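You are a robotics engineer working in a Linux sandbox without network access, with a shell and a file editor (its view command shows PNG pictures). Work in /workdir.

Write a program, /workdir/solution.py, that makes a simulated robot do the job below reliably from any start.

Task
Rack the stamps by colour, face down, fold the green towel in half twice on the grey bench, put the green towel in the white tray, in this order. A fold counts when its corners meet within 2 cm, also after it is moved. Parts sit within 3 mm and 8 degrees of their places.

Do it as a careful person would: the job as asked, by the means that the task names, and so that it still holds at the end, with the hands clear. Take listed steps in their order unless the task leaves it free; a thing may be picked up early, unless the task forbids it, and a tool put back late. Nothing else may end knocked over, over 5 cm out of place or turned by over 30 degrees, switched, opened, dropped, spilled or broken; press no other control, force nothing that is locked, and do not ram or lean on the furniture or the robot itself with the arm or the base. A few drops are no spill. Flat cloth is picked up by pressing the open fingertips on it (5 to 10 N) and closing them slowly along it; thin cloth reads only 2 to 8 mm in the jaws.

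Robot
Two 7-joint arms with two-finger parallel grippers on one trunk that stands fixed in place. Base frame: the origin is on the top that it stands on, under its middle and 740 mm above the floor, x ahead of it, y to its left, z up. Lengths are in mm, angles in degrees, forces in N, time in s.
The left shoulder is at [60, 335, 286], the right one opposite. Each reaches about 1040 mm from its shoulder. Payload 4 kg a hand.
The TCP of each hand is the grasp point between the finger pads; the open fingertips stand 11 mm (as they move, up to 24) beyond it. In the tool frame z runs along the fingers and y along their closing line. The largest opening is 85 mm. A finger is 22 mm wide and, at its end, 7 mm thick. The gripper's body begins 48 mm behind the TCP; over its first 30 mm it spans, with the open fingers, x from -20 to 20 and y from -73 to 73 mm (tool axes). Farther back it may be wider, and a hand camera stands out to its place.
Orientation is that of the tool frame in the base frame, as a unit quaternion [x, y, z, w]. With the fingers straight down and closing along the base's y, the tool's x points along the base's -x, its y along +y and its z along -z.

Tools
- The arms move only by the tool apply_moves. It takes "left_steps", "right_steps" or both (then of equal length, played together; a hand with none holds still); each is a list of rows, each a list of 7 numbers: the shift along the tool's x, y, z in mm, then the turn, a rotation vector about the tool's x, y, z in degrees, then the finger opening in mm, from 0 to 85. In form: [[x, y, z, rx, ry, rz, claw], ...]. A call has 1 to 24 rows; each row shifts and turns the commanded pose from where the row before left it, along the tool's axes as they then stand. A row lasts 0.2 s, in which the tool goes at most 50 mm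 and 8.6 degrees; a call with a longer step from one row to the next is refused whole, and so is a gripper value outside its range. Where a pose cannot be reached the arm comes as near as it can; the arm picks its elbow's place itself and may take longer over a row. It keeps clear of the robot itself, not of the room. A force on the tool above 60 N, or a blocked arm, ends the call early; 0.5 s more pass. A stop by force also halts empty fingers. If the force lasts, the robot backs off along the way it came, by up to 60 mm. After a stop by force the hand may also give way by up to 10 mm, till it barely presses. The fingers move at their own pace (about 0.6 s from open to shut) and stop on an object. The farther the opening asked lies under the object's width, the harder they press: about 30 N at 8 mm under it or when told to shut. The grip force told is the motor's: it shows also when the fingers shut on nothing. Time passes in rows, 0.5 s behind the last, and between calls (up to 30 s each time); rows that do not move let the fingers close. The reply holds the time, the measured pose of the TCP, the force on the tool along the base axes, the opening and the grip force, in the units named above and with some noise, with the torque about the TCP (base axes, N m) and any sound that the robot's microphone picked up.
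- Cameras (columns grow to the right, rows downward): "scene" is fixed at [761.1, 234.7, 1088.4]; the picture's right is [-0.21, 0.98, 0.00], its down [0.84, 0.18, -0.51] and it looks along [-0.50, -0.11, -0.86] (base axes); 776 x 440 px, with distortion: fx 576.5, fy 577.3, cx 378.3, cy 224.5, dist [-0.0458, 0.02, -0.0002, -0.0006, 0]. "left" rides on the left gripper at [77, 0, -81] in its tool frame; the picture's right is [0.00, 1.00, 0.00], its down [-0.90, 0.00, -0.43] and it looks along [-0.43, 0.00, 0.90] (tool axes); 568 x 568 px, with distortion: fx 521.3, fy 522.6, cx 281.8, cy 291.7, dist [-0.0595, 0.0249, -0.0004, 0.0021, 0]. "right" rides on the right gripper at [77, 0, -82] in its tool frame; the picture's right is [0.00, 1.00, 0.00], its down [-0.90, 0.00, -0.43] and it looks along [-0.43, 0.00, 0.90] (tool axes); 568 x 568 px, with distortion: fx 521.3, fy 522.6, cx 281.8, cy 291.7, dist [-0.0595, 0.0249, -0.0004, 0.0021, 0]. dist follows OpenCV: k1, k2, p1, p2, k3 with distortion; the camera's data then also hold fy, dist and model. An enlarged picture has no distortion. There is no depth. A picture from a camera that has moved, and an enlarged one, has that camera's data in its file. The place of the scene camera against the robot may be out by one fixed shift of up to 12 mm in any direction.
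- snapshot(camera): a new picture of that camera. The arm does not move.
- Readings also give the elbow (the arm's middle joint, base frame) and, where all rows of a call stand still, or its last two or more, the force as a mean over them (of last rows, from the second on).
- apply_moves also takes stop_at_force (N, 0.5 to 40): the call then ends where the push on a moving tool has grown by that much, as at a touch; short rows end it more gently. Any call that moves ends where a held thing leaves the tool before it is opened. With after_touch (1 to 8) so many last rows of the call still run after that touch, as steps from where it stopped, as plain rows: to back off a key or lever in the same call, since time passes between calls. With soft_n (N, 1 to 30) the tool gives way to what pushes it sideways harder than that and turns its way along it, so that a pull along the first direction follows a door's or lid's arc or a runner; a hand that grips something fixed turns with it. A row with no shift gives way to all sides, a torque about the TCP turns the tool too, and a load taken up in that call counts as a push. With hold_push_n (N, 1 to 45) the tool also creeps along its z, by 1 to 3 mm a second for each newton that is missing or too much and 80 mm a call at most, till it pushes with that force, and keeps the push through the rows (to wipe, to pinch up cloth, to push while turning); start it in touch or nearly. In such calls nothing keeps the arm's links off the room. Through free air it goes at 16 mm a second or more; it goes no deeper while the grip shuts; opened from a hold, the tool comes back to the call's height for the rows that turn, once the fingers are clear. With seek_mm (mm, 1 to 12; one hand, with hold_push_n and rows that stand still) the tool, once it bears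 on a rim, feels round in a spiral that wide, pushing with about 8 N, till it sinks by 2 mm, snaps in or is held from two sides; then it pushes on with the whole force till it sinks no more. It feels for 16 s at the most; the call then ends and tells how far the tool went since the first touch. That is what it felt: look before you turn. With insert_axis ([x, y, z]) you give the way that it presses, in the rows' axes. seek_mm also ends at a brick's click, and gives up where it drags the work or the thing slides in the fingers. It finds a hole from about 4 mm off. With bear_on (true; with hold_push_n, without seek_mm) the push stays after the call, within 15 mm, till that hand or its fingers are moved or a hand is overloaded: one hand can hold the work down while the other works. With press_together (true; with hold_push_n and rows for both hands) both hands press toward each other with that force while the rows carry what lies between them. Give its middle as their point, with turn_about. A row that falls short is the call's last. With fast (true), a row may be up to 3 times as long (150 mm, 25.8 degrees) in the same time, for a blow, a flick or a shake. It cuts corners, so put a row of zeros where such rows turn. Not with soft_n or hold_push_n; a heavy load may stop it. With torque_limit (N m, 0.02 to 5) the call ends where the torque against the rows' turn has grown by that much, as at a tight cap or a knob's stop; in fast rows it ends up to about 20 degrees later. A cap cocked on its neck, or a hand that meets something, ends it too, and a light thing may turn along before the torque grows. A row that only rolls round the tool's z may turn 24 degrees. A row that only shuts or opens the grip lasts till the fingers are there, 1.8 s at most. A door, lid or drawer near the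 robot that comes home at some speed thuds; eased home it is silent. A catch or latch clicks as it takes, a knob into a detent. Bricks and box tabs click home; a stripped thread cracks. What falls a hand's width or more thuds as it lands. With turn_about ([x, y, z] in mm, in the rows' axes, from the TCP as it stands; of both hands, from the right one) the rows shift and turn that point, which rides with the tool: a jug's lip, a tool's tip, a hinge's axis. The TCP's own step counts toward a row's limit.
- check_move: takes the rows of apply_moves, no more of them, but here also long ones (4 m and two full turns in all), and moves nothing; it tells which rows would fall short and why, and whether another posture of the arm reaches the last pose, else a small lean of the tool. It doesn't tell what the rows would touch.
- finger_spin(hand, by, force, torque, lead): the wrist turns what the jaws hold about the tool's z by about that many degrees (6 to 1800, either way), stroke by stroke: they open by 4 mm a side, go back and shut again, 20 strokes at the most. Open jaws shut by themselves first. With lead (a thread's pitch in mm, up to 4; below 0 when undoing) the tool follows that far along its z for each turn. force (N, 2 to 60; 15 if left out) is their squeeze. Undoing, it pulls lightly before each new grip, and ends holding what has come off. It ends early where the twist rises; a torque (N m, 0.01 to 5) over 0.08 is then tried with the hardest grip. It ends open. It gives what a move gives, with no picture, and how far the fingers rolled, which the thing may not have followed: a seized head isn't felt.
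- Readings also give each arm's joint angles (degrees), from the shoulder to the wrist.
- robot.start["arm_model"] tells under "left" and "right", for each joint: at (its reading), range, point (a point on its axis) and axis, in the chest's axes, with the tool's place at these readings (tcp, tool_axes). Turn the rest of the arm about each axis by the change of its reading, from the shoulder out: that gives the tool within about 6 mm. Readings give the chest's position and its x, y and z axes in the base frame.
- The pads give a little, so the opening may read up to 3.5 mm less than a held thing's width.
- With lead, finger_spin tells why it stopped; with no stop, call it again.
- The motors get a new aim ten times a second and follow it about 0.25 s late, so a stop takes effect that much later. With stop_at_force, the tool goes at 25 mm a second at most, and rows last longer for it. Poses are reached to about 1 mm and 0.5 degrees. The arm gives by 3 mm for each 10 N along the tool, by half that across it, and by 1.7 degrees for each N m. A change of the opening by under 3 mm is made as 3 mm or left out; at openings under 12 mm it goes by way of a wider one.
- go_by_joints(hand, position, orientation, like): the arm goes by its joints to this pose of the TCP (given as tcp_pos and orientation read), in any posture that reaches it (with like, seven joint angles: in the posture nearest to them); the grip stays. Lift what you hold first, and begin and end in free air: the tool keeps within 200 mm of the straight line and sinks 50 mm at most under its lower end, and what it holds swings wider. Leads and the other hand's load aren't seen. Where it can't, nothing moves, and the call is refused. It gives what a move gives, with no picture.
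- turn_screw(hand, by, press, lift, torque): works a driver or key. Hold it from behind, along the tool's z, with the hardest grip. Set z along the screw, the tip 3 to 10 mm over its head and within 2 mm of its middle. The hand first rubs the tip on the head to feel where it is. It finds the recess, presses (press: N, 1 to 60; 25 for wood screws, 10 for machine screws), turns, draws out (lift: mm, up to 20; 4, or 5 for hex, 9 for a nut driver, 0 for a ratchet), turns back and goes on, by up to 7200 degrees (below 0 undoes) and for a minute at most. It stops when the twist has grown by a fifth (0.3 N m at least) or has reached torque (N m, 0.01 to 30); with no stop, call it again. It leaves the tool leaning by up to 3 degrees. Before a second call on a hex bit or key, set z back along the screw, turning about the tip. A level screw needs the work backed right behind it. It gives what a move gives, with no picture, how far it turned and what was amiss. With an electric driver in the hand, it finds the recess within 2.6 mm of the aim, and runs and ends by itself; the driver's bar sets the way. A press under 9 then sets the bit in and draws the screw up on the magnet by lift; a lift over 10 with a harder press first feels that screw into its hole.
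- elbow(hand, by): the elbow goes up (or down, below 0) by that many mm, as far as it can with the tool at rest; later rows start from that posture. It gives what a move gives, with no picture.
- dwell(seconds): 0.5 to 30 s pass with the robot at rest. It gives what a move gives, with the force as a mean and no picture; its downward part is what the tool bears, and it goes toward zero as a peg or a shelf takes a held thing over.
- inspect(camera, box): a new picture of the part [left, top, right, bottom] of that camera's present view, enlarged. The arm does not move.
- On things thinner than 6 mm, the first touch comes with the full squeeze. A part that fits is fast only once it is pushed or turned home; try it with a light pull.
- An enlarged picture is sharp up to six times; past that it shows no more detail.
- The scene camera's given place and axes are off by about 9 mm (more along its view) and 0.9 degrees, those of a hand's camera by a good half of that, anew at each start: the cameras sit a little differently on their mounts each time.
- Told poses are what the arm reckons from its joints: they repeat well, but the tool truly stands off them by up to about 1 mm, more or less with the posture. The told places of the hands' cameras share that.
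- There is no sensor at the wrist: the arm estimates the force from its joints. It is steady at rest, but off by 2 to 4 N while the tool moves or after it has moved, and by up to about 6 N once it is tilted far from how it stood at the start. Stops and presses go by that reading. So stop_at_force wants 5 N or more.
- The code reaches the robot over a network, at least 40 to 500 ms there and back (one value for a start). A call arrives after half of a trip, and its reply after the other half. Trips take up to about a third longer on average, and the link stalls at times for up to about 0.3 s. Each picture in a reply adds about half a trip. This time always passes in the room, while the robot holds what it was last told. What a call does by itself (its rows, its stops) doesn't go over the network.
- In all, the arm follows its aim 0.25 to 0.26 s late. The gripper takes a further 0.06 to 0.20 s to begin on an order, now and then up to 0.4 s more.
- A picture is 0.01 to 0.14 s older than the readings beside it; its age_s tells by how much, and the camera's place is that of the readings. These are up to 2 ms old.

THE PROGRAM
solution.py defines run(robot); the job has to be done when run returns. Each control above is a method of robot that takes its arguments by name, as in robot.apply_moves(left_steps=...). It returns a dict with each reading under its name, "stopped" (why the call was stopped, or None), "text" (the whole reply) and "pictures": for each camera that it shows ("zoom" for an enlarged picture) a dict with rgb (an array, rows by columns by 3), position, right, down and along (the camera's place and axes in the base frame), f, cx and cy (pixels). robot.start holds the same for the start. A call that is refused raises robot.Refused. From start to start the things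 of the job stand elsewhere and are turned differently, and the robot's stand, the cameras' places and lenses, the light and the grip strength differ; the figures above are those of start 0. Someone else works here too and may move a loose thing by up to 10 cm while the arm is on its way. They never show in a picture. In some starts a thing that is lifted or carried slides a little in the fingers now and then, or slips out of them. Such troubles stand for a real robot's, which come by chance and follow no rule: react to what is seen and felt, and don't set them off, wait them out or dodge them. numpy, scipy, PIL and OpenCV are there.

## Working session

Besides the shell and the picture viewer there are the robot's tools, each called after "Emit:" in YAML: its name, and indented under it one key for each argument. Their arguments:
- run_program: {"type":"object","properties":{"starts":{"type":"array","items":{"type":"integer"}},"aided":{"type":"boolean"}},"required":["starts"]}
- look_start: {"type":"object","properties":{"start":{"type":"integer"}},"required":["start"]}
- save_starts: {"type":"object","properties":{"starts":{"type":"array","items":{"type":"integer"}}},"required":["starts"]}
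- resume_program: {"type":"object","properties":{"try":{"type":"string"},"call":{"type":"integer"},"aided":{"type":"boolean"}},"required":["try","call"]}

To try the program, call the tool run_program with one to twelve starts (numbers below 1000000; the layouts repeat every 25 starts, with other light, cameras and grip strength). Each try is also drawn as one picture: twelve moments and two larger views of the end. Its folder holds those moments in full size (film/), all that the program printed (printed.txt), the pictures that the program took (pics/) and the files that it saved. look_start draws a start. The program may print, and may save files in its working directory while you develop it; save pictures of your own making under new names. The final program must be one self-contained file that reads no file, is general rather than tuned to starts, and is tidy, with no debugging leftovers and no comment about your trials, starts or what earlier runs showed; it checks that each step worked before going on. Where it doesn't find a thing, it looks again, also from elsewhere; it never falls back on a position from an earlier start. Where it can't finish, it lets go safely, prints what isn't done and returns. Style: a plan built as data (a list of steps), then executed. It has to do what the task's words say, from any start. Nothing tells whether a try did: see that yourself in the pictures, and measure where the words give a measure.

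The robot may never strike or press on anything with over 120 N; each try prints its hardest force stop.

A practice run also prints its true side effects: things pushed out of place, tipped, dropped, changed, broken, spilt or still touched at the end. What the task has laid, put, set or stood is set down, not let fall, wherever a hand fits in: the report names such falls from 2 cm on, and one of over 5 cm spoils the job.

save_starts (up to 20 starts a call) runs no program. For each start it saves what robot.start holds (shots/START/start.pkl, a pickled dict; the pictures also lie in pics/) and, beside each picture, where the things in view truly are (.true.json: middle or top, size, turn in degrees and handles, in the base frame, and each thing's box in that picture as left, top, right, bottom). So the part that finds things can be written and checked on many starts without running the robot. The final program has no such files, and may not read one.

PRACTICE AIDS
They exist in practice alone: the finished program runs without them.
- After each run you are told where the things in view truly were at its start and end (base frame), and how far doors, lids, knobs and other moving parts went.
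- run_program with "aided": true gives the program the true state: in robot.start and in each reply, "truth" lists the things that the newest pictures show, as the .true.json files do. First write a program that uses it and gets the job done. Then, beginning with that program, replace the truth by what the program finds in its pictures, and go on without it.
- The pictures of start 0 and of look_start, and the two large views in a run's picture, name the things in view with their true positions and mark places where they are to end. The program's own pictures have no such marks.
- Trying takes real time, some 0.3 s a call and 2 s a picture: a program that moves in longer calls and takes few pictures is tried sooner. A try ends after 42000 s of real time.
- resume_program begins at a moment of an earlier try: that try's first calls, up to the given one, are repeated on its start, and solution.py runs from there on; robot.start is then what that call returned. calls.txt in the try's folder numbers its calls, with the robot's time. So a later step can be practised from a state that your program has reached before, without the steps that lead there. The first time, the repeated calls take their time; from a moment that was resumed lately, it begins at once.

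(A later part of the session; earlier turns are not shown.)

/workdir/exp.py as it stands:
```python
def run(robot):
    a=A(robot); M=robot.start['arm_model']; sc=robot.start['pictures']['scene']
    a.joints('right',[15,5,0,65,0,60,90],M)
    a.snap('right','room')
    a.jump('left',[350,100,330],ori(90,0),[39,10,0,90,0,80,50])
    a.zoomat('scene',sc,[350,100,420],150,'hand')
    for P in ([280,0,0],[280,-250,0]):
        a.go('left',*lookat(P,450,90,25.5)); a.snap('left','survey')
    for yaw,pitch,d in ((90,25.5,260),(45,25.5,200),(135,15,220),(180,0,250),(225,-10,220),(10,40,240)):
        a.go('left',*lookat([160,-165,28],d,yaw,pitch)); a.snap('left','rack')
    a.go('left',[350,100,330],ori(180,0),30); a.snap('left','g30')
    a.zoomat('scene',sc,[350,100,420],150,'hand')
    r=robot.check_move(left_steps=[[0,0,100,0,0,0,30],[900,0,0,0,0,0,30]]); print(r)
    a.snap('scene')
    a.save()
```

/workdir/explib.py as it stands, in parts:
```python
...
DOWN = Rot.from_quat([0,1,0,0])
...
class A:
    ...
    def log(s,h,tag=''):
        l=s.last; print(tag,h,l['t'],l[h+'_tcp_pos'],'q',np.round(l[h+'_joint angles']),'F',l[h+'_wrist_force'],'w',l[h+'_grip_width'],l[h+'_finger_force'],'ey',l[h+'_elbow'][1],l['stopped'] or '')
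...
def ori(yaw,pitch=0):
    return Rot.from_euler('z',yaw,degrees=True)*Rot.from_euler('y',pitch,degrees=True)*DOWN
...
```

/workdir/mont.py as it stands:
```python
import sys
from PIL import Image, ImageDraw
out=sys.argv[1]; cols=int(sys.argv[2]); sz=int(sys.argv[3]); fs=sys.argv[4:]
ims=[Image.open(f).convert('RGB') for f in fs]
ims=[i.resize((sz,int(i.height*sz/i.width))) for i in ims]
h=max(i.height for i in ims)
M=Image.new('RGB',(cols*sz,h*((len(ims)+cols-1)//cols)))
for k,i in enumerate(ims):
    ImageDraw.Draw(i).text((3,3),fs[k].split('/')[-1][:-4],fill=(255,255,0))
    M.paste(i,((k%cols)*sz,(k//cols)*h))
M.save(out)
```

```bash
cd /workdir; R=runs/005_start13; cut -c1-200 $R/printed.txt; ls $R; python3 mont.py view/a.png 4 450 $(ls $R/pics/*.png | grep -v 000_ | head -12)
```

```text
J right 4.4 [609.5, -181.4, 613.7] q [ 9.  5. -7. 65.  2. 60. 89.] F [0.8, 0.3, 0.8] w 85.2 0.0 ey -329.0 
J left 9.9 [350.0, 99.7, 329.9] q [36.  9. -2. 93.  1. 78. 51.] F [0.7, 0.9, -0.6] w 85.2 0.0 ey 297.1 
 left 11.4 [280.1, 34.4, 343.6] q [ 33.  -4.  -3. 109. -24.  61.  63.] F [1.5, -0.3, 0.9] w 85.2 0.1 ey 351.2 
 left 13.7 [280.3, -215.6, 345.2] q [ 55.  22. -10.  78.  -9.  58.  30.] F [0.2, 0.5, -0.3] w 85.2 0.1 ey 202.9 
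 left 15.7 [159.0, -130.1, 182.3] q [ 62.  18. -14. 119.  -9.  19.  24.] F [1.1, 1.4, 0.5] w 85.2 0.1 ey 219.8 
 left 17.6 [184.4, -141.1, 121.0] q [ 35.  40. -38. 105.  -1.  34.  72.] F [0.6, 1.0, 1.3] w 85.2 0.1 ey 183.7 
 left 20.8 [150.5, -155.8, 146.5] q [101.  29.  23. 105.  -3.  36. -35.] F [2.5, 0.6, -1.1] w 85.2 0.0 ey 127.0 
 left 22.8 [191.5, -164.1, 172.0] q [ 93.  36.  30.  86. -19.  64. -59.] F [0.3, 0.6, 0.3] w 85.2 0.0 ey 80.1 
 left 24.7 [187.0, -138.7, 140.5] q [ 93.  35.  36.  99. -36.  55. -85.] F [0.8, -0.1, 0.3] w 85.2 0.0 ey 88.0 
 left 28.9 [216.8, -147.9, 146.8] q [  87.   68.   77.   74.  -74.  117. -175.] F [-0.8, 1.0, 2.0] w 85.2 0.1 ey -60.8 
 left 33.6 [350.0, 99.9, 329.4] q [ 74.  10.  43.  94.  -7.  79. -30.] F [1.5, 0.1, -0.3] w 30.0 0.0 ey 260.8 
{'stopped': None, 'text': 'left hand would fall short: row 2 (row 2: joint 4 at its end (1 is at the shoulder); short by 538.0 mm and 0.0 degrees; no clear posture reaches the last pose from here)', '
calls.txt
film
film.png
pics
printed.txt
shots.pkl
solution.py
```

View /workdir/view/a.png

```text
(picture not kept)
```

```bash
cd /workdir; mkdir -p src
cat > src/10_vision.py <<'EOF'
# ---------------------------------------------------------------- pictures

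class View:
    """A picture with its camera, corrected by that camera's mounting error."""

    def __init__(self, picture, mount=None):
        self.picture = picture
        self.rgb = np.asarray(picture["rgb"], np.float32)
        self.focal = np.array([picture["f"], picture.get("fy", picture["f"])], float)
        self.middle = np.array([picture["cx"], picture["cy"]], float) - 0.5
        self.lens = np.array(picture.get("dist", np.zeros(5)), float)
        self.remount(np.zeros(6) if mount is None else mount)

    def remount(self, mount):
        """mount: the camera's shift (mm) and turn (degrees) in its own axes."""
        told = np.array([self.picture[k] for k in ("right", "down", "along")], float).T
        self.origin = np.array(self.picture["position"], float) + told @ mount[:3]
        self.axes = told @ Rotation.from_rotvec(mount[3:6], degrees=True).as_matrix()

    def pixels(self, points):
        local = (np.asarray(points, float) - self.origin) @ self.axes
        depth = np.maximum(local[..., 2], 1e-3)
        x, y = np.clip(local[..., 0] / depth, -2, 2), np.clip(local[..., 1] / depth, -2, 2)
        k1, k2, p1, p2, k3 = self.lens
        r2 = x * x + y * y
        gain = 1 + r2 * (k1 + r2 * (k2 + r2 * k3))
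        bent = [x * gain + 2 * p1 * x * y + p2 * (r2 + 2 * x * x),
                y * gain + p1 * (r2 + 2 * y * y) + 2 * p2 * x * y]
        return np.stack(bent, -1) * self.focal + self.middle

    def rays(self, pixels):
        pixels = np.asarray(pixels, float)
        flat = ((pixels - self.middle) / self.focal).reshape(-1, 1, 2)
        flat = cv2.undistortPoints(flat, np.eye(3), self.lens).reshape(-1, 2)
        rays = np.c_[flat, np.ones(len(flat))] @ self.axes.T
        return unit(rays).reshape(pixels.shape[:-1] + (3,))

    def on_level(self, pixels, z):
        """Where the pixels' rays meet the level plane at height z."""
        rays = self.rays(pixels)
        return self.origin + rays * ((z - self.origin[2]) / np.minimum(rays[..., 2:], -1e-3))

    def shows(self, points, margin=0):
        at = self.pixels(points)
        size = np.array(self.rgb.shape[1::-1])
        return np.all((at >= margin) & (at <= size - 1 - margin), -1)

    def sample(self, points, image=None):
        """The values of the picture (or of an image like it) at a grid of points."""
        at = self.pixels(points).astype(np.float32)
        return cv2.remap(self.rgb if image is None else image, at[..., 0], at[..., 1],
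                         cv2.INTER_LINEAR, borderMode=cv2.BORDER_REPLICATE)


class Grid:
    """A level raster over the bench; rows run along x, columns along y."""

    def __init__(self, low, high, z, cell):
        self.low, self.cell = np.array(low[:2], float), cell
        x, y = np.meshgrid(np.arange(low[0], high[0], cell), np.arange(low[1], high[1], cell), indexing="ij")
        self.points = np.stack([x, y, np.full_like(x, z)], -1).astype(float)
        self.shape = x.shape

    def place(self, index):
        return self.low + self.cell * np.asarray(index, float)

    def index(self, place):
        return (np.asarray(place, float)[..., :2] - self.low) / self.cell


def circle_points(centre, radii, count=72):
    """Level circles round a point, as an array of angles by radii by 3."""
    angles = np.linspace(0, 2 * np.pi, count, endpoint=False)
    spokes = np.stack([np.cos(angles), np.sin(angles), 0 * angles], -1)
    return np.asarray(centre, float) + spokes[:, None] * np.asarray(radii, float)[None, :, None]


def fit_circle(view, centre, radius, reach=2.5):
    """Fits a level circle to the edge near the given one: centre, radius, share of the edge seen."""
    centre, share = np.array(centre, float), 0.0
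    for span in (reach, 1.5):
        radii = radius + np.linspace(-span, span, 41)
        points = circle_points(centre, radii)
        change = np.linalg.norm(ndimage.gaussian_filter1d(view.sample(points), 2.5, axis=1, order=1), axis=2)
        weight = np.maximum(change - 0.6 * change.max(1, keepdims=True), 0) + 1e-9
        edge = (points[..., :2] * weight[..., None]).sum(1) / weight.sum(1)[:, None]
        fit = optimize.least_squares(lambda c: np.linalg.norm(edge - c[:2], axis=1) - c[2],
                                     [*centre[:2], radius], loss="cauchy", f_scale=0.2)
        centre[:2], radius = fit.x[:2], fit.x[2]
        share = np.mean((np.abs(fit.fun) < 0.5) & view.shows(points[:, -1]))
    return centre, radius, share


def peaks(score, floor, spacing):
    """The local maxima of a score image above a floor, best first."""
    found = np.argwhere((score == ndimage.maximum_filter(score, int(spacing))) & (score > floor))
    return sorted(map(tuple, found), key=lambda at: -score[at])
EOF
cat > src/00_head.py <<'EOF'
import itertools

import cv2
import numpy as np
from scipy import ndimage, optimize
from scipy.spatial.transform import Rotation


def unit(v):
    v = np.asarray(v, float)
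    return v / np.maximum(np.linalg.norm(v, axis=-1, keepdims=True), 1e-9)
EOF
cat > t1.py <<'EOF'
exec(open('src/00_head.py').read()); exec(open('src/10_vision.py').read())
import pickle
np.set_printoptions(precision=2,suppress=True,linewidth=200)
S=pickle.load(open('runs/005_start13/shots.pkl','rb'))
V=[View(s['pic']) for s in S if s['tag']=='rack']
k=568/450
px=np.array([[x,y-450] for x in (174,243,313) for y in (604,674,743)])*k
P=V[0].on_level(px,28); print(P)
m=np.zeros(6);R=18
for it in range(4):
    obs=[]
    for i,v in enumerate(V):
        v.remount(m)
        for j,p in enumerate(P):
            c,r,sh=fit_circle(v,p,R,4 if it<2 else 2)
            if sh>0.8: obs.append((i,j,v.pixels(c),r,fit_circle(v,c,12.2,1.0)[1]))
    def res(x):
        out=[]
        for v in V: v.remount(x[:6])
        Q=x[6:].reshape(-1,3)
        for i,j,u,_,_ in obs: out+=list(V[i].pixels(Q[j])-u)
        return np.r_[out,x[:3]/4,x[3:6]/0.4]
    f=optimize.least_squares(res,np.r_[m,P.ravel()],loss='soft_l1')
    m=f.x[:6];P=f.x[6:].reshape(-1,3);R=np.median([o[3] for o in obs])
    print(len(obs),m,R,np.median([o[4] for o in obs]),np.sqrt(np.mean(f.fun**2)))
print(P)
for i in range(len(V)):
    V[i].remount(m)
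    print(i,np.mean([V[i].on_level(o[2],P[o[1]][2])-P[o[1]] for o in obs if o[0]==i],0),np.mean([o[3] for o in obs if o[0]==i]))
EOF
python3 t1.py
```

```text
[[ 189.15 -213.96   28.  ]
 [ 188.94 -169.67   28.  ]
 [ 188.87 -126.12   28.  ]
 [ 145.39 -214.02   28.  ]
 [ 145.31 -169.77   28.  ]
 [ 145.22 -126.26   28.  ]
 [ 100.93 -214.23   28.  ]
 [ 100.97 -169.88   28.  ]
 [ 100.86 -126.26   28.  ]]
23 [ 4.52 -0.44 -1.   -0.03  0.12  0.  ] 18.016829283246363 11.604687509138538 0.1761741207043923
54 [ 4.62 -0.54 -0.78 -0.01  0.13  0.01] 17.945875488587856 11.52969117080021 0.25937008743862944
54 [ 4.62 -0.53 -0.78 -0.01  0.13  0.01] 17.962645257387713 11.543365855580756 0.2589924608744124
54 [ 4.62 -0.54 -0.78 -0.01  0.13  0.01] 17.96218761601532 11.543425933358023 0.2590056699651268
[[ 183.92 -214.35   30.19]
 [ 183.76 -170.45   30.01]
 [ 183.61 -126.5    29.83]
 [ 139.99 -214.54   29.89]
 [ 139.83 -170.62   29.85]
 [ 139.67 -126.67   29.79]
 [  96.06 -214.7    29.9 ]
 [  95.89 -170.77   29.78]
 [  95.73 -126.83   29.86]]
0 [ 0.06 -0.09  0.  ] 17.95156234589454
1 [-0.02  0.09 -0.  ] 17.959138914438306
2 [ 0.11  0.02 -0.  ] 17.95072505355256
3 [-0.21 -0.25 -0.  ] 17.963745371813225
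4 [ 0.02  0.16 -0.  ] 17.99463049809774
5 [-0.01 -0.02 -0.  ] 17.986541961041482
```

```bash
cd /workdir
cat > src/00_head.py <<'EOF'
"""Racks the stamps by colour, folds the towel in half twice and lays it in the tray."""
import itertools
from collections import namedtuple

import cv2
import numpy as np
from scipy import ndimage, optimize
from scipy.spatial.transform import Rotation

# The robot (mm, degrees).
HANDS = ("left", "right")
SIDE = {"left": 1, "right": -1}
SHOULDER = {hand: np.array([60.0, 330.0 * SIDE[hand], 286.0]) for hand in HANDS}
UPPER_ARM, FOREARM, WRIST = 420.8, 314.4, 309.5
CAMERA_AT = np.array([77.0, 0.0, -81.0])
CAMERA_LEAN = 25.5
FINGERS_DOWN = Rotation.from_quat([0, 1, 0, 0])
WIDE = 85.0
UP = np.array([0.0, 0.0, 1.0])

# The fixed bench, which has a wall along its right edge, and the sizes of the parts.
BENCH_LOW, BENCH_HIGH = np.array([-245.0, -445.0]), np.array([445.0, 745.0])
STAMP_RADIUS, STAMP_HEIGHT = 11.0, 50.0
RACK_HEIGHT, RACK_PITCH, RING_RADIUS, RING_MIDDLE = 30.0, 44.0, 18.0, 15.3

Pose = namedtuple("Pose", "position rotation")


class Trouble(Exception):
    """A step did not work as it should."""


def unit(v):
    v = np.asarray(v, float)
    return v / np.maximum(np.linalg.norm(v, axis=-1, keepdims=True), 1e-9)


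def length(v):
    return np.linalg.norm(v, axis=-1)


def at_height(place, z):
    return np.array([place[0], place[1], z], float)


def heading(v):
    return float(np.degrees(np.arctan2(v[1], v[0])))


def towards(degrees):
    return np.array([np.cos(np.radians(degrees)), np.sin(np.radians(degrees)), 0.0])


def wrapped(degrees):
    return (degrees + 180) % 360 - 180
EOF
cat > src/05_motion.py <<'EOF'
# ---------------------------------------------------------------- arms

def attitude(yaw, pitch=0.0, roll=0.0):
    """Fingers down, leaning by pitch so that the wrist lies towards yaw; the camera is opposite."""
    return Rotation.from_euler("ZYX", [yaw, pitch, roll], degrees=True) * FINGERS_DOWN


def angles_of(rotation):
    return (rotation * FINGERS_DOWN.inv()).as_euler("ZYX", degrees=True)


def looking_at(point, distance, yaw, pitch=CAMERA_LEAN):
    """The pose from which the hand's camera has the point in the middle of its picture."""
    rotation = attitude(yaw, pitch)
    sight = np.array([-np.sin(np.radians(CAMERA_LEAN)), 0, np.cos(np.radians(CAMERA_LEAN))])
    return Pose(np.asarray(point, float) - rotation.apply(CAMERA_AT + distance * sight), rotation)


def posture(hand, pose):
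    """The joint angles that reach a pose with the elbow up."""
    wrist = pose.position - pose.rotation.apply(WRIST * UP) - SHOULDER[hand]
    bend = np.arccos(np.clip((wrist @ wrist - UPPER_ARM ** 2 - FOREARM ** 2) / (2 * UPPER_ARM * FOREARM), -1, 1))
    lean = (np.arctan2(length(wrist[:2]), wrist[2])
            - np.arctan2(FOREARM * np.sin(bend), UPPER_ARM + FOREARM * np.cos(bend)))
    forearm = Rotation.from_euler("ZY", [np.radians(heading(wrist)), lean + bend])
    rest = (forearm.inv() * pose.rotation * Rotation.from_rotvec(np.pi * UP)).as_euler("ZYZ", degrees=True)
    side = SIDE[hand]
    return np.array([-side * heading(wrist), np.degrees(lean), 0.0, np.degrees(bend),
                     side * rest[0], rest[1], side * rest[2]])


def ease(hand, pose):
    """How many degrees a pose leaves before a joint's end or an awkward posture."""
    q = posture(hand, pose)
    return min(q[3] - 20, 143 - q[3], 100 - abs(q[4]), q[5] - 8, 115 - q[5], 165 - abs(q[6]))


def tip_reach(opening):
    """How far the fingertips stand beyond the TCP: they advance as they shut."""
    return float(np.interp(opening, [0, 20, 40, 60, 85], [24.0, 23.6, 22.0, 18.5, 11.0]))


def hand_spheres(opening):
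    """Spheres (x, y, z, radius in the tool frame) that fill the fingers, and the rest of the hand."""
    tip, half = tip_reach(opening), opening / 2
    fingers = [(x, side * (half + r), tip - back, r) for side in (-1, 1) for x in (-7, 0, 7)
               for back, r in ((3.5, 3.5), (12, 4.5), (22, 5.5), (32, 7))]
    rest = [(0, side * y, z, r) for side in (-1, 1)
            for y, z, r in ((half + 14, tip - 50, 16), (half / 2 + 34, -60, 22))]
    rest += [(0, 0, -80, 36), (0, 0, -120, 42), (84, 0, -94, 24), (-50, 0, -100, 24), (0, 0, -WRIST, 66)]
    rest += [(60, y, -165, 26) for y in (-30, 0, 30)] + [(0, 0, z, 46) for z in (-170, -215, -260)]
    return np.array(fingers, float), np.array(rest, float)


class Arms:
    """Moves the hands through poses given in the base frame, and takes the pictures."""

    def __init__(self, robot):
        self.robot = robot
        self.reading = robot.start
        self.grip = {hand: WIDE for hand in HANDS}
        self.mount = {camera: np.zeros(6) for camera in (*HANDS, "scene")}

    def pose(self, hand):
        return Pose(np.array(self.reading[hand + "_tcp_pos"], float),
                    Rotation.from_quat(self.reading[hand + "_orientation"]))

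    def opening(self, hand):
        return self.reading[hand + "_grip_width"]

    def force(self, hand):
        return np.array(self.reading[hand + "_wrist_force"], float)

    def shifted(self, hand, shift):
        pose = self.pose(hand)
        return Pose(pose.position + shift, pose.rotation)

    def look(self, camera):
        return View(self.robot.snapshot(camera=camera)["pictures"][camera], self.mount[camera])

    def follow(self, paths, grips=None, **options):
        """Plays one pose (and opening) a row for each hand given; tells why it stopped, if it did."""
        rows = {}
        for hand, path in paths.items():
            openings = np.broadcast_to((grips or {}).get(hand, self.grip[hand]), len(path))
            rows[hand] = [np.r_[a.rotation.inv().apply(b.position - a.position),
                                (a.rotation.inv() * b.rotation).as_rotvec(degrees=True), opening].tolist()
                          for a, b, opening in zip([self.pose(hand), *path], path, openings)]
            self.grip[hand] = float(openings[-1])
        for first in range(0, len(next(iter(rows.values()))), 24):
            steps = {hand + "_steps": rows[hand][first:first + 24] for hand in rows}
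            self.reading = self.robot.apply_moves(**steps, **options)
            if self.reading["stopped"]:
                break
        return self.reading["stopped"]

    def turn_to(self, hand, goal):
        """The change of yaw, pitch and roll to a goal, the way round that the last joint allows."""
        start = self.pose(hand)
        turn = wrapped(angles_of(goal.rotation) - angles_of(start.rotation))
        before, after = posture(hand, start), posture(hand, goal)
        last = self.reading[hand + "_joint angles"][6]
        expected = -SIDE[hand] * (after[0] - before[0] + after[6] - last - wrapped(before[6] - last))
        turn[0] += 360 * round((expected - turn[0]) / 360)
        return turn

    def push(self, goals, step=40.0, grips=None, **options):
        """Goes straight to the goals, at most step mm a row; tells why it stopped, if it did."""
        turns = {hand: self.turn_to(hand, goal) for hand, goal in goals.items()}
        count = max(1 + int(max(length(goal.position - self.pose(hand).position) / step, length(turns[hand]) / 7.5))
                    for hand, goal in goals.items())
        paths = {}
        for hand, goal in goals.items():
            start = self.pose(hand)
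            paths[hand] = [Pose(start.position + part * (goal.position - start.position),
                                attitude(*(angles_of(start.rotation) + part * turns[hand])))
                           for part in np.arange(1, count + 1) / count]
        return self.follow(paths, grips, **options)

    def move(self, goals, step=40.0, grips=None):
        """Goes straight to the goals through free air."""
        stopped = self.push(goals, step, grips)
        if stopped:
            raise Trouble(stopped)

    def set_grip(self, grips, rows=1):
        """Changes the openings evenly over so many rows, with the hands at rest."""
        ramps = {hand: np.linspace(min(self.opening(hand), WIDE), grips[hand], rows + 1)[1:].clip(0, WIDE)
                 for hand in grips}
        self.follow({hand: [self.pose(hand)] * rows for hand in grips}, ramps)

    def swing(self, hand, goal):
        """Goes to a pose high in free air by the joints, ending with the elbow up."""
        self.reading = self.robot.go_by_joints(
            hand=hand, position=goal.position.tolist(), orientation=goal.rotation.as_quat().tolist(),
            like=posture(hand, goal).tolist())
        if self.reading["stopped"]:
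            raise Trouble(self.reading["stopped"])
EOF
cat > src/20_stampvision.py <<'EOF'
# ---------------------------------------------------------------- finding the rack and the stamps

def bench_grey(view):
    """The colour in which a picture shows the bare bench."""
    grid = Grid(BENCH_LOW, BENCH_HIGH, 0, 5)
    colours = view.sample(grid.points)[view.shows(grid.points)]
    dull = colours[(np.ptp(colours, axis=1) < 0.3 * colours.max(1)) & (colours.mean(1) > 55)]
    return np.median(dull, 0) if len(dull) > 20 else np.full(3, 128.0)


def tint(colour, grey):
    """A colour against the bench's grey, in a space where shade counts for less than hue."""
    logs = np.log((np.asarray(colour, float) + 10) / (np.asarray(grey) + 10))
    return logs - 0.6 * logs.mean(-1, keepdims=True)


def polar_kernel(radius, width, cell):
    """The weights of a ring-shaped filter, and the angle of each of its cells."""
    half = int((radius + 2 * width) / cell)
    x, y = np.mgrid[-half:half + 1, -half:half + 1] * cell
    weight = np.exp(-0.5 * ((np.hypot(x, y) - radius) / width) ** 2)
    return (weight / weight.sum()).astype(np.float32), np.arctan2(y, x).astype(np.float32)


def seen_grid(view, z, cell):
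    """A raster at height z over as much of the bench as the picture shows."""
    coarse = Grid(BENCH_LOW, BENCH_HIGH + 20, z, 10).points
    seen = coarse[view.shows(coarse)]
    return Grid(seen.min(0), seen.max(0) + 10, z, cell)


def find_rings(view):
    """The centres of the coloured rings round the rack's holes."""
    grid = seen_grid(view, RACK_HEIGHT, 1.0)
    image = view.sample(grid.points)
    dx, dy = (ndimage.gaussian_filter(image, (1, 1, 0), order=order) for order in ((1, 0, 0), (0, 1, 0)))
    norm = (dx * dx + dy * dy).sum(2) + 20
    weight, angle = polar_kernel(RING_RADIUS, 0.7, grid.cell)
    roundness = (cv2.filter2D((dx * dx - dy * dy).sum(2) / norm, -1, weight * np.cos(2 * angle))
                 + cv2.filter2D(2 * (dx * dy).sum(2) / norm, -1, weight * np.sin(2 * angle)))
    fits = [fit_circle(view, grid.points[at], RING_RADIUS) for at in peaks(roundness, 0.5, 25)[:16]]
    return np.array([centre for centre, radius, share in fits
                     if share > 0.8 and abs(radius - RING_RADIUS) < 1.2]).reshape(-1, 3)


def rosette(view, centre, petals):
    """How strongly a pattern of so many petals stands round a point, and its share of the contrast."""
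    values = view.sample(circle_points(centre, np.linspace(4, 7.5, 8), 96))
    power = (np.abs(np.fft.rfft(values, axis=0) / 96) ** 2).sum(2).mean(1)
    return np.sqrt(power[petals]), power[petals] / (power[1:].sum() + 4)


def find_stamp_tops(view, grid):
    """The upright stamps, known by the flower printed on their backs: (centre, colour) of each."""
    image = view.sample(grid.points)
    weight, angle = polar_kernel(5.8, 1.0, grid.cell)
    spread = (cv2.filter2D(image * image, -1, weight) - cv2.filter2D(image, -1, weight) ** 2).sum(2)
    counts = range(3, 13)
    kernels = [[weight * wave(n * angle) for wave in (np.cos, np.sin)] for n in counts]
    shares = np.array([sum((cv2.filter2D(image, -1, k - weight * k.sum()) ** 2).sum(2) for k in pair)
                       for pair in kernels]) * 2 / (spread + 60) * view.shows(grid.points, 8)
    tops = []
    for at in peaks(shares.max(0), 0.3, 16 / grid.cell)[:30]:
        petals, z = counts[shares[(slice(None), *at)].argmax()], grid.points[at][2]
        start = grid.points[at][:2]
        fit = optimize.minimize(lambda xy: -rosette(view, at_height(xy, z), petals)[1], start, method="Nelder-Mead",
                                options=dict(xatol=0.02, initial_simplex=start + [[0, 0], [0.4, 0], [0, 0.4]]))
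        centre = at_height(fit.x, z)
        rim = circle_points(centre, [9.2, 9.7])
        if -fit.fun > 0.5 and view.shows(rim).all():
            tops.append((centre, np.median(view.sample(rim).reshape(-1, 3), 0), petals, -fit.fun, shares.max(0)[at], rosette(view, centre, petals)[0]))
    return tops
EOF
cat > load.py <<'EOF'
import glob,pickle,sys,time,json
for f in sorted(glob.glob('/workdir/src/[0-9]*.py')): exec(compile(open(f).read(),f,'exec'))
np.set_printoptions(precision=2,suppress=True,linewidth=200)
EOF
cat > t1.py <<'EOF'
exec(open('load.py').read())
S=pickle.load(open('runs/005_start13/shots.pkl','rb'))
m=np.array([4.62,-0.54,-0.78,-0.01,0.13,0.01])
T={t['name'].split()[0]:t['centre'] for t in S[2]['truth']+S[3]['truth'] if 'stamp' in t['name']}
for s in S:
    if s['cam']!='left': continue
    v=View(s['pic'],m); t=time.time()
    r=find_rings(v); g=bench_grey(v); print(s['tag'],len(r),g,time.time()-t)
    for c,col,*rest in find_stamp_tops(v,seen_grid(v,50,0.6)):
        n=min(T,key=lambda n:length(c[:2]-T[n][:2])); print('    ',n,c[:2]-T[n][:2],tint(col,g),np.array(rest))
    print(time.time()-t)
v=View(S[5]['pic'],m)
for c in find_rings(v):
    print(c,tint(np.median(v.sample(circle_points(c,[15.3])).reshape(-1,3),0),bench_grey(v)),np.median(v.sample(circle_points(c,np.arange(10.5,13.6,0.25))),0)[:,0].round())
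EOF
python3 t1.py
```

```text
survey 9 [119.2  120.72 120.63] 0.2657654285430908
     red [-0.01 -0.47] [ 0.39 -0.42 -0.5 ] [ 3.    0.85  0.72 43.11]
     green [ 0.55 -0.69] [-0.34  0.11 -0.31] [ 6.    0.93  0.71 36.24]
     purple [ 0.89 -0.78] [-0.11 -0.37  0.07] [ 8.    0.93  0.61 28.74]
     white [-40.06  11.97] [ 0.19  0.04 -0.18] [ 3.    0.53  0.52 25.86]
     black [-29.64  95.99] [-0.27 -0.11 -0.37] [ 3.    0.51  0.49 19.08]
     black [-68.24  56.72] [-0.14  0.03 -0.29] [ 3.    0.61  0.42 19.69]
     red [113.61 232.11] [ 0.27  0.02 -0.37] [3.   0.5  0.4  8.54]
     black [-17.13 122.79] [-0.46 -0.3  -0.55] [3.   0.5  0.34 5.76]
2.7264456748962402
survey 7 [93.72 95.83 96.32] 0.12554121017456055
     orange [ 0.25 -1.24] [ 0.43 -0.04 -0.52] [ 4.    0.86  0.71 31.68]
     green [-0.49 -0.93] [-0.31  0.12 -0.34] [ 6.    0.94  0.69 29.11]
     blue [ 0.12 -0.96] [-0.51 -0.23  0.14] [ 7.    0.94  0.64 25.49]
     yellow [ 0.23 -0.38] [ 0.28  0.14 -0.68] [ 5.    0.84  0.62 15.85]
     purple [-0.21 -0.84] [-0.09 -0.37  0.11] [ 8.    0.94  0.53 25.34]
     pink [-0.54 -0.01] [ 0.26 -0.06  0.03] [9.   0.7  0.39 8.23]
     green [-149.22   56.26] [-0.5  -0.59 -0.62] [3.   0.51 0.31 5.01]
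2.2520041465759277
rack 9 [106.46 107.75 107.25] 0.10683536529541016
     orange [ 0.38 -0.6 ] [ 0.47 -0.07 -0.69] [ 4.    0.85  0.72 36.9 ]
     green [-0.42 -0.42] [-0.32  0.22 -0.28] [ 6.    0.89  0.68 41.25]
     blue [ 0.24 -0.36] [-0.42 -0.12  0.23] [ 7.    0.86  0.62 37.38]
     white [-0.22 -0.7 ] [0.22 0.19 0.15] [10.    0.91  0.55 34.56]
1.0131304264068604
rack 9 [106.21 107.79 107.42] 0.1187143325805664
     white [-0.54 -0.45] [0.1  0.07 0.03] [10.    0.78  0.41 27.09]
     white [-28.43  -3.44] [-0.29 -0.3  -0.32] [3.   0.53 0.37 6.53]
1.2204978466033936
rack 9 [103.68 105.44 104.4 ] 0.11781120300292969
     green [-0.47 -0.49] [-0.28  0.2  -0.26] [ 6.    0.86  0.7  41.13]
     blue [ 0.17 -0.19] [-0.52 -0.17  0.26] [ 7.    0.82  0.62 36.89]
     white [-0.31 -0.61] [0.21 0.18 0.15] [10.    0.86  0.48 33.97]
     orange [-68.76  86.45] [-0.41 -0.44 -0.44] [3.   0.55 0.46 8.69]
1.4647800922393799
rack 9 [ 98.25 100.   100.1 ] 0.1114811897277832
     blue [-0.01 -0.48] [-0.55 -0.21  0.21] [ 7.    0.85  0.68 33.25]
     green [-0.55 -0.73] [-0.29  0.21 -0.29] [ 6.    0.86  0.67 40.41]
     white [-0.49 -0.91] [0.18 0.14 0.1 ] [10.    0.85  0.46 29.57]
1.4315376281738281
rack 9 [108.52 110.25 110.51] 0.13440656661987305
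     orange [ 0.53 -0.07] [ 0.4  -0.04 -0.55] [ 4.    0.88  0.7  34.27]
     blue [0.27 0.2 ] [-0.42 -0.14  0.22] [ 7.    0.87  0.68 40.15]
     green [-0.28 -0.1 ] [-0.41  0.12 -0.39] [ 6.    0.82  0.65 38.55]
     white [-0.29 -0.27] [0.15 0.12 0.07] [10.    0.82  0.49 31.98]
1.7643985748291016
rack 9 [ 99.63 101.02 100.93] 0.10872435569763184
     blue [ 0.2 -0.3] [-0.52 -0.19  0.19] [ 7.    0.85  0.67 33.15]
     green [-0.4 -0.2] [-0.35  0.2  -0.32] [ 6.    0.82  0.66 38.99]
     white [-0.28 -0.54] [0.15 0.13 0.09] [10.    0.87  0.45 28.17]
1.5876097679138184
g30 3 [121.14 123.19 123.49] 0.2046189308166504
     red [ 0.39 -0.2 ] [ 0.36 -0.43 -0.49] [ 3.    0.84  0.72 43.58]
     green [ 0.94 -0.23] [-0.31  0.12 -0.35] [ 6.    0.95  0.65 37.95]
     green [-9.91 -1.92] [-0.09  0.04 -0.28] [ 3.    0.62  0.59 34.47]
     black [ 27.84 116.47] [-0.19 -0.09 -0.23] [ 3.    0.58  0.48 13.72]
     black [-33.94 166.44] [-0.15 -0.06 -0.27] [ 3.    0.53  0.46 17.35]
     black [-92.74  85.62] [-0.11  0.06 -0.25] [3.   0.53 0.41 8.14]
     black [-60.13  59.86] [-0.15  0.01 -0.28] [ 3.    0.88  0.4  23.41]
     black [  2.08 107.11] [-0.26 -0.11 -0.41] [ 3.    0.56  0.36 12.1 ]
4.290798902511597
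[ 139.82 -170.53   30.  ] [-0.49 -0.17  0.23] [ 49.  51.  55.  66.  87. 103.  98.  80.  60.  50.  47.  47.  47.]
[ 140.01 -214.44   30.  ] [-0.34  0.18 -0.31] [ 58.  58.  60.  68.  85. 102. 101.  86.  70.  61.  57.  56.  55.]
[  96.12 -214.63   30.  ] [ 0.51 -0.44 -0.5 ] [ 75.  75.  76.  88. 114. 139. 148. 143. 137. 139. 142. 144. 144.]
[ 183.56 -126.43   30.  ] [-0.36 -0.38 -0.36] [39. 40. 43. 54. 72. 86. 83. 65. 47. 39. 37. 37. 37.]
[ 139.66 -126.65   30.  ] [-0.12 -0.4   0.11] [ 50.  50.  54.  64.  83. 102. 103.  91.  80.  74.  74.  76.  75.]
[ 183.76 -170.35   30.  ] [0.13 0.1  0.06] [ 45.  45.  47.  57.  78. 101. 122. 137. 144. 144. 144. 143. 144.]
[  95.96 -170.72   30.  ] [ 0.55  0.01 -0.65] [ 77.  79.  83.  93. 118. 147. 163. 170. 174. 178. 181. 182. 183.]
[  95.77 -126.83   30.  ] [ 0.46  0.32 -0.61] [ 80.  82.  88.  99. 122. 151. 171. 182. 186. 188. 189. 190. 190.]
[ 183.94 -214.3    30.  ] [ 0.27 -0.12  0.01] [ 57.  57.  58.  68.  90. 116. 133. 145. 151. 153. 154. 154. 154.]
```

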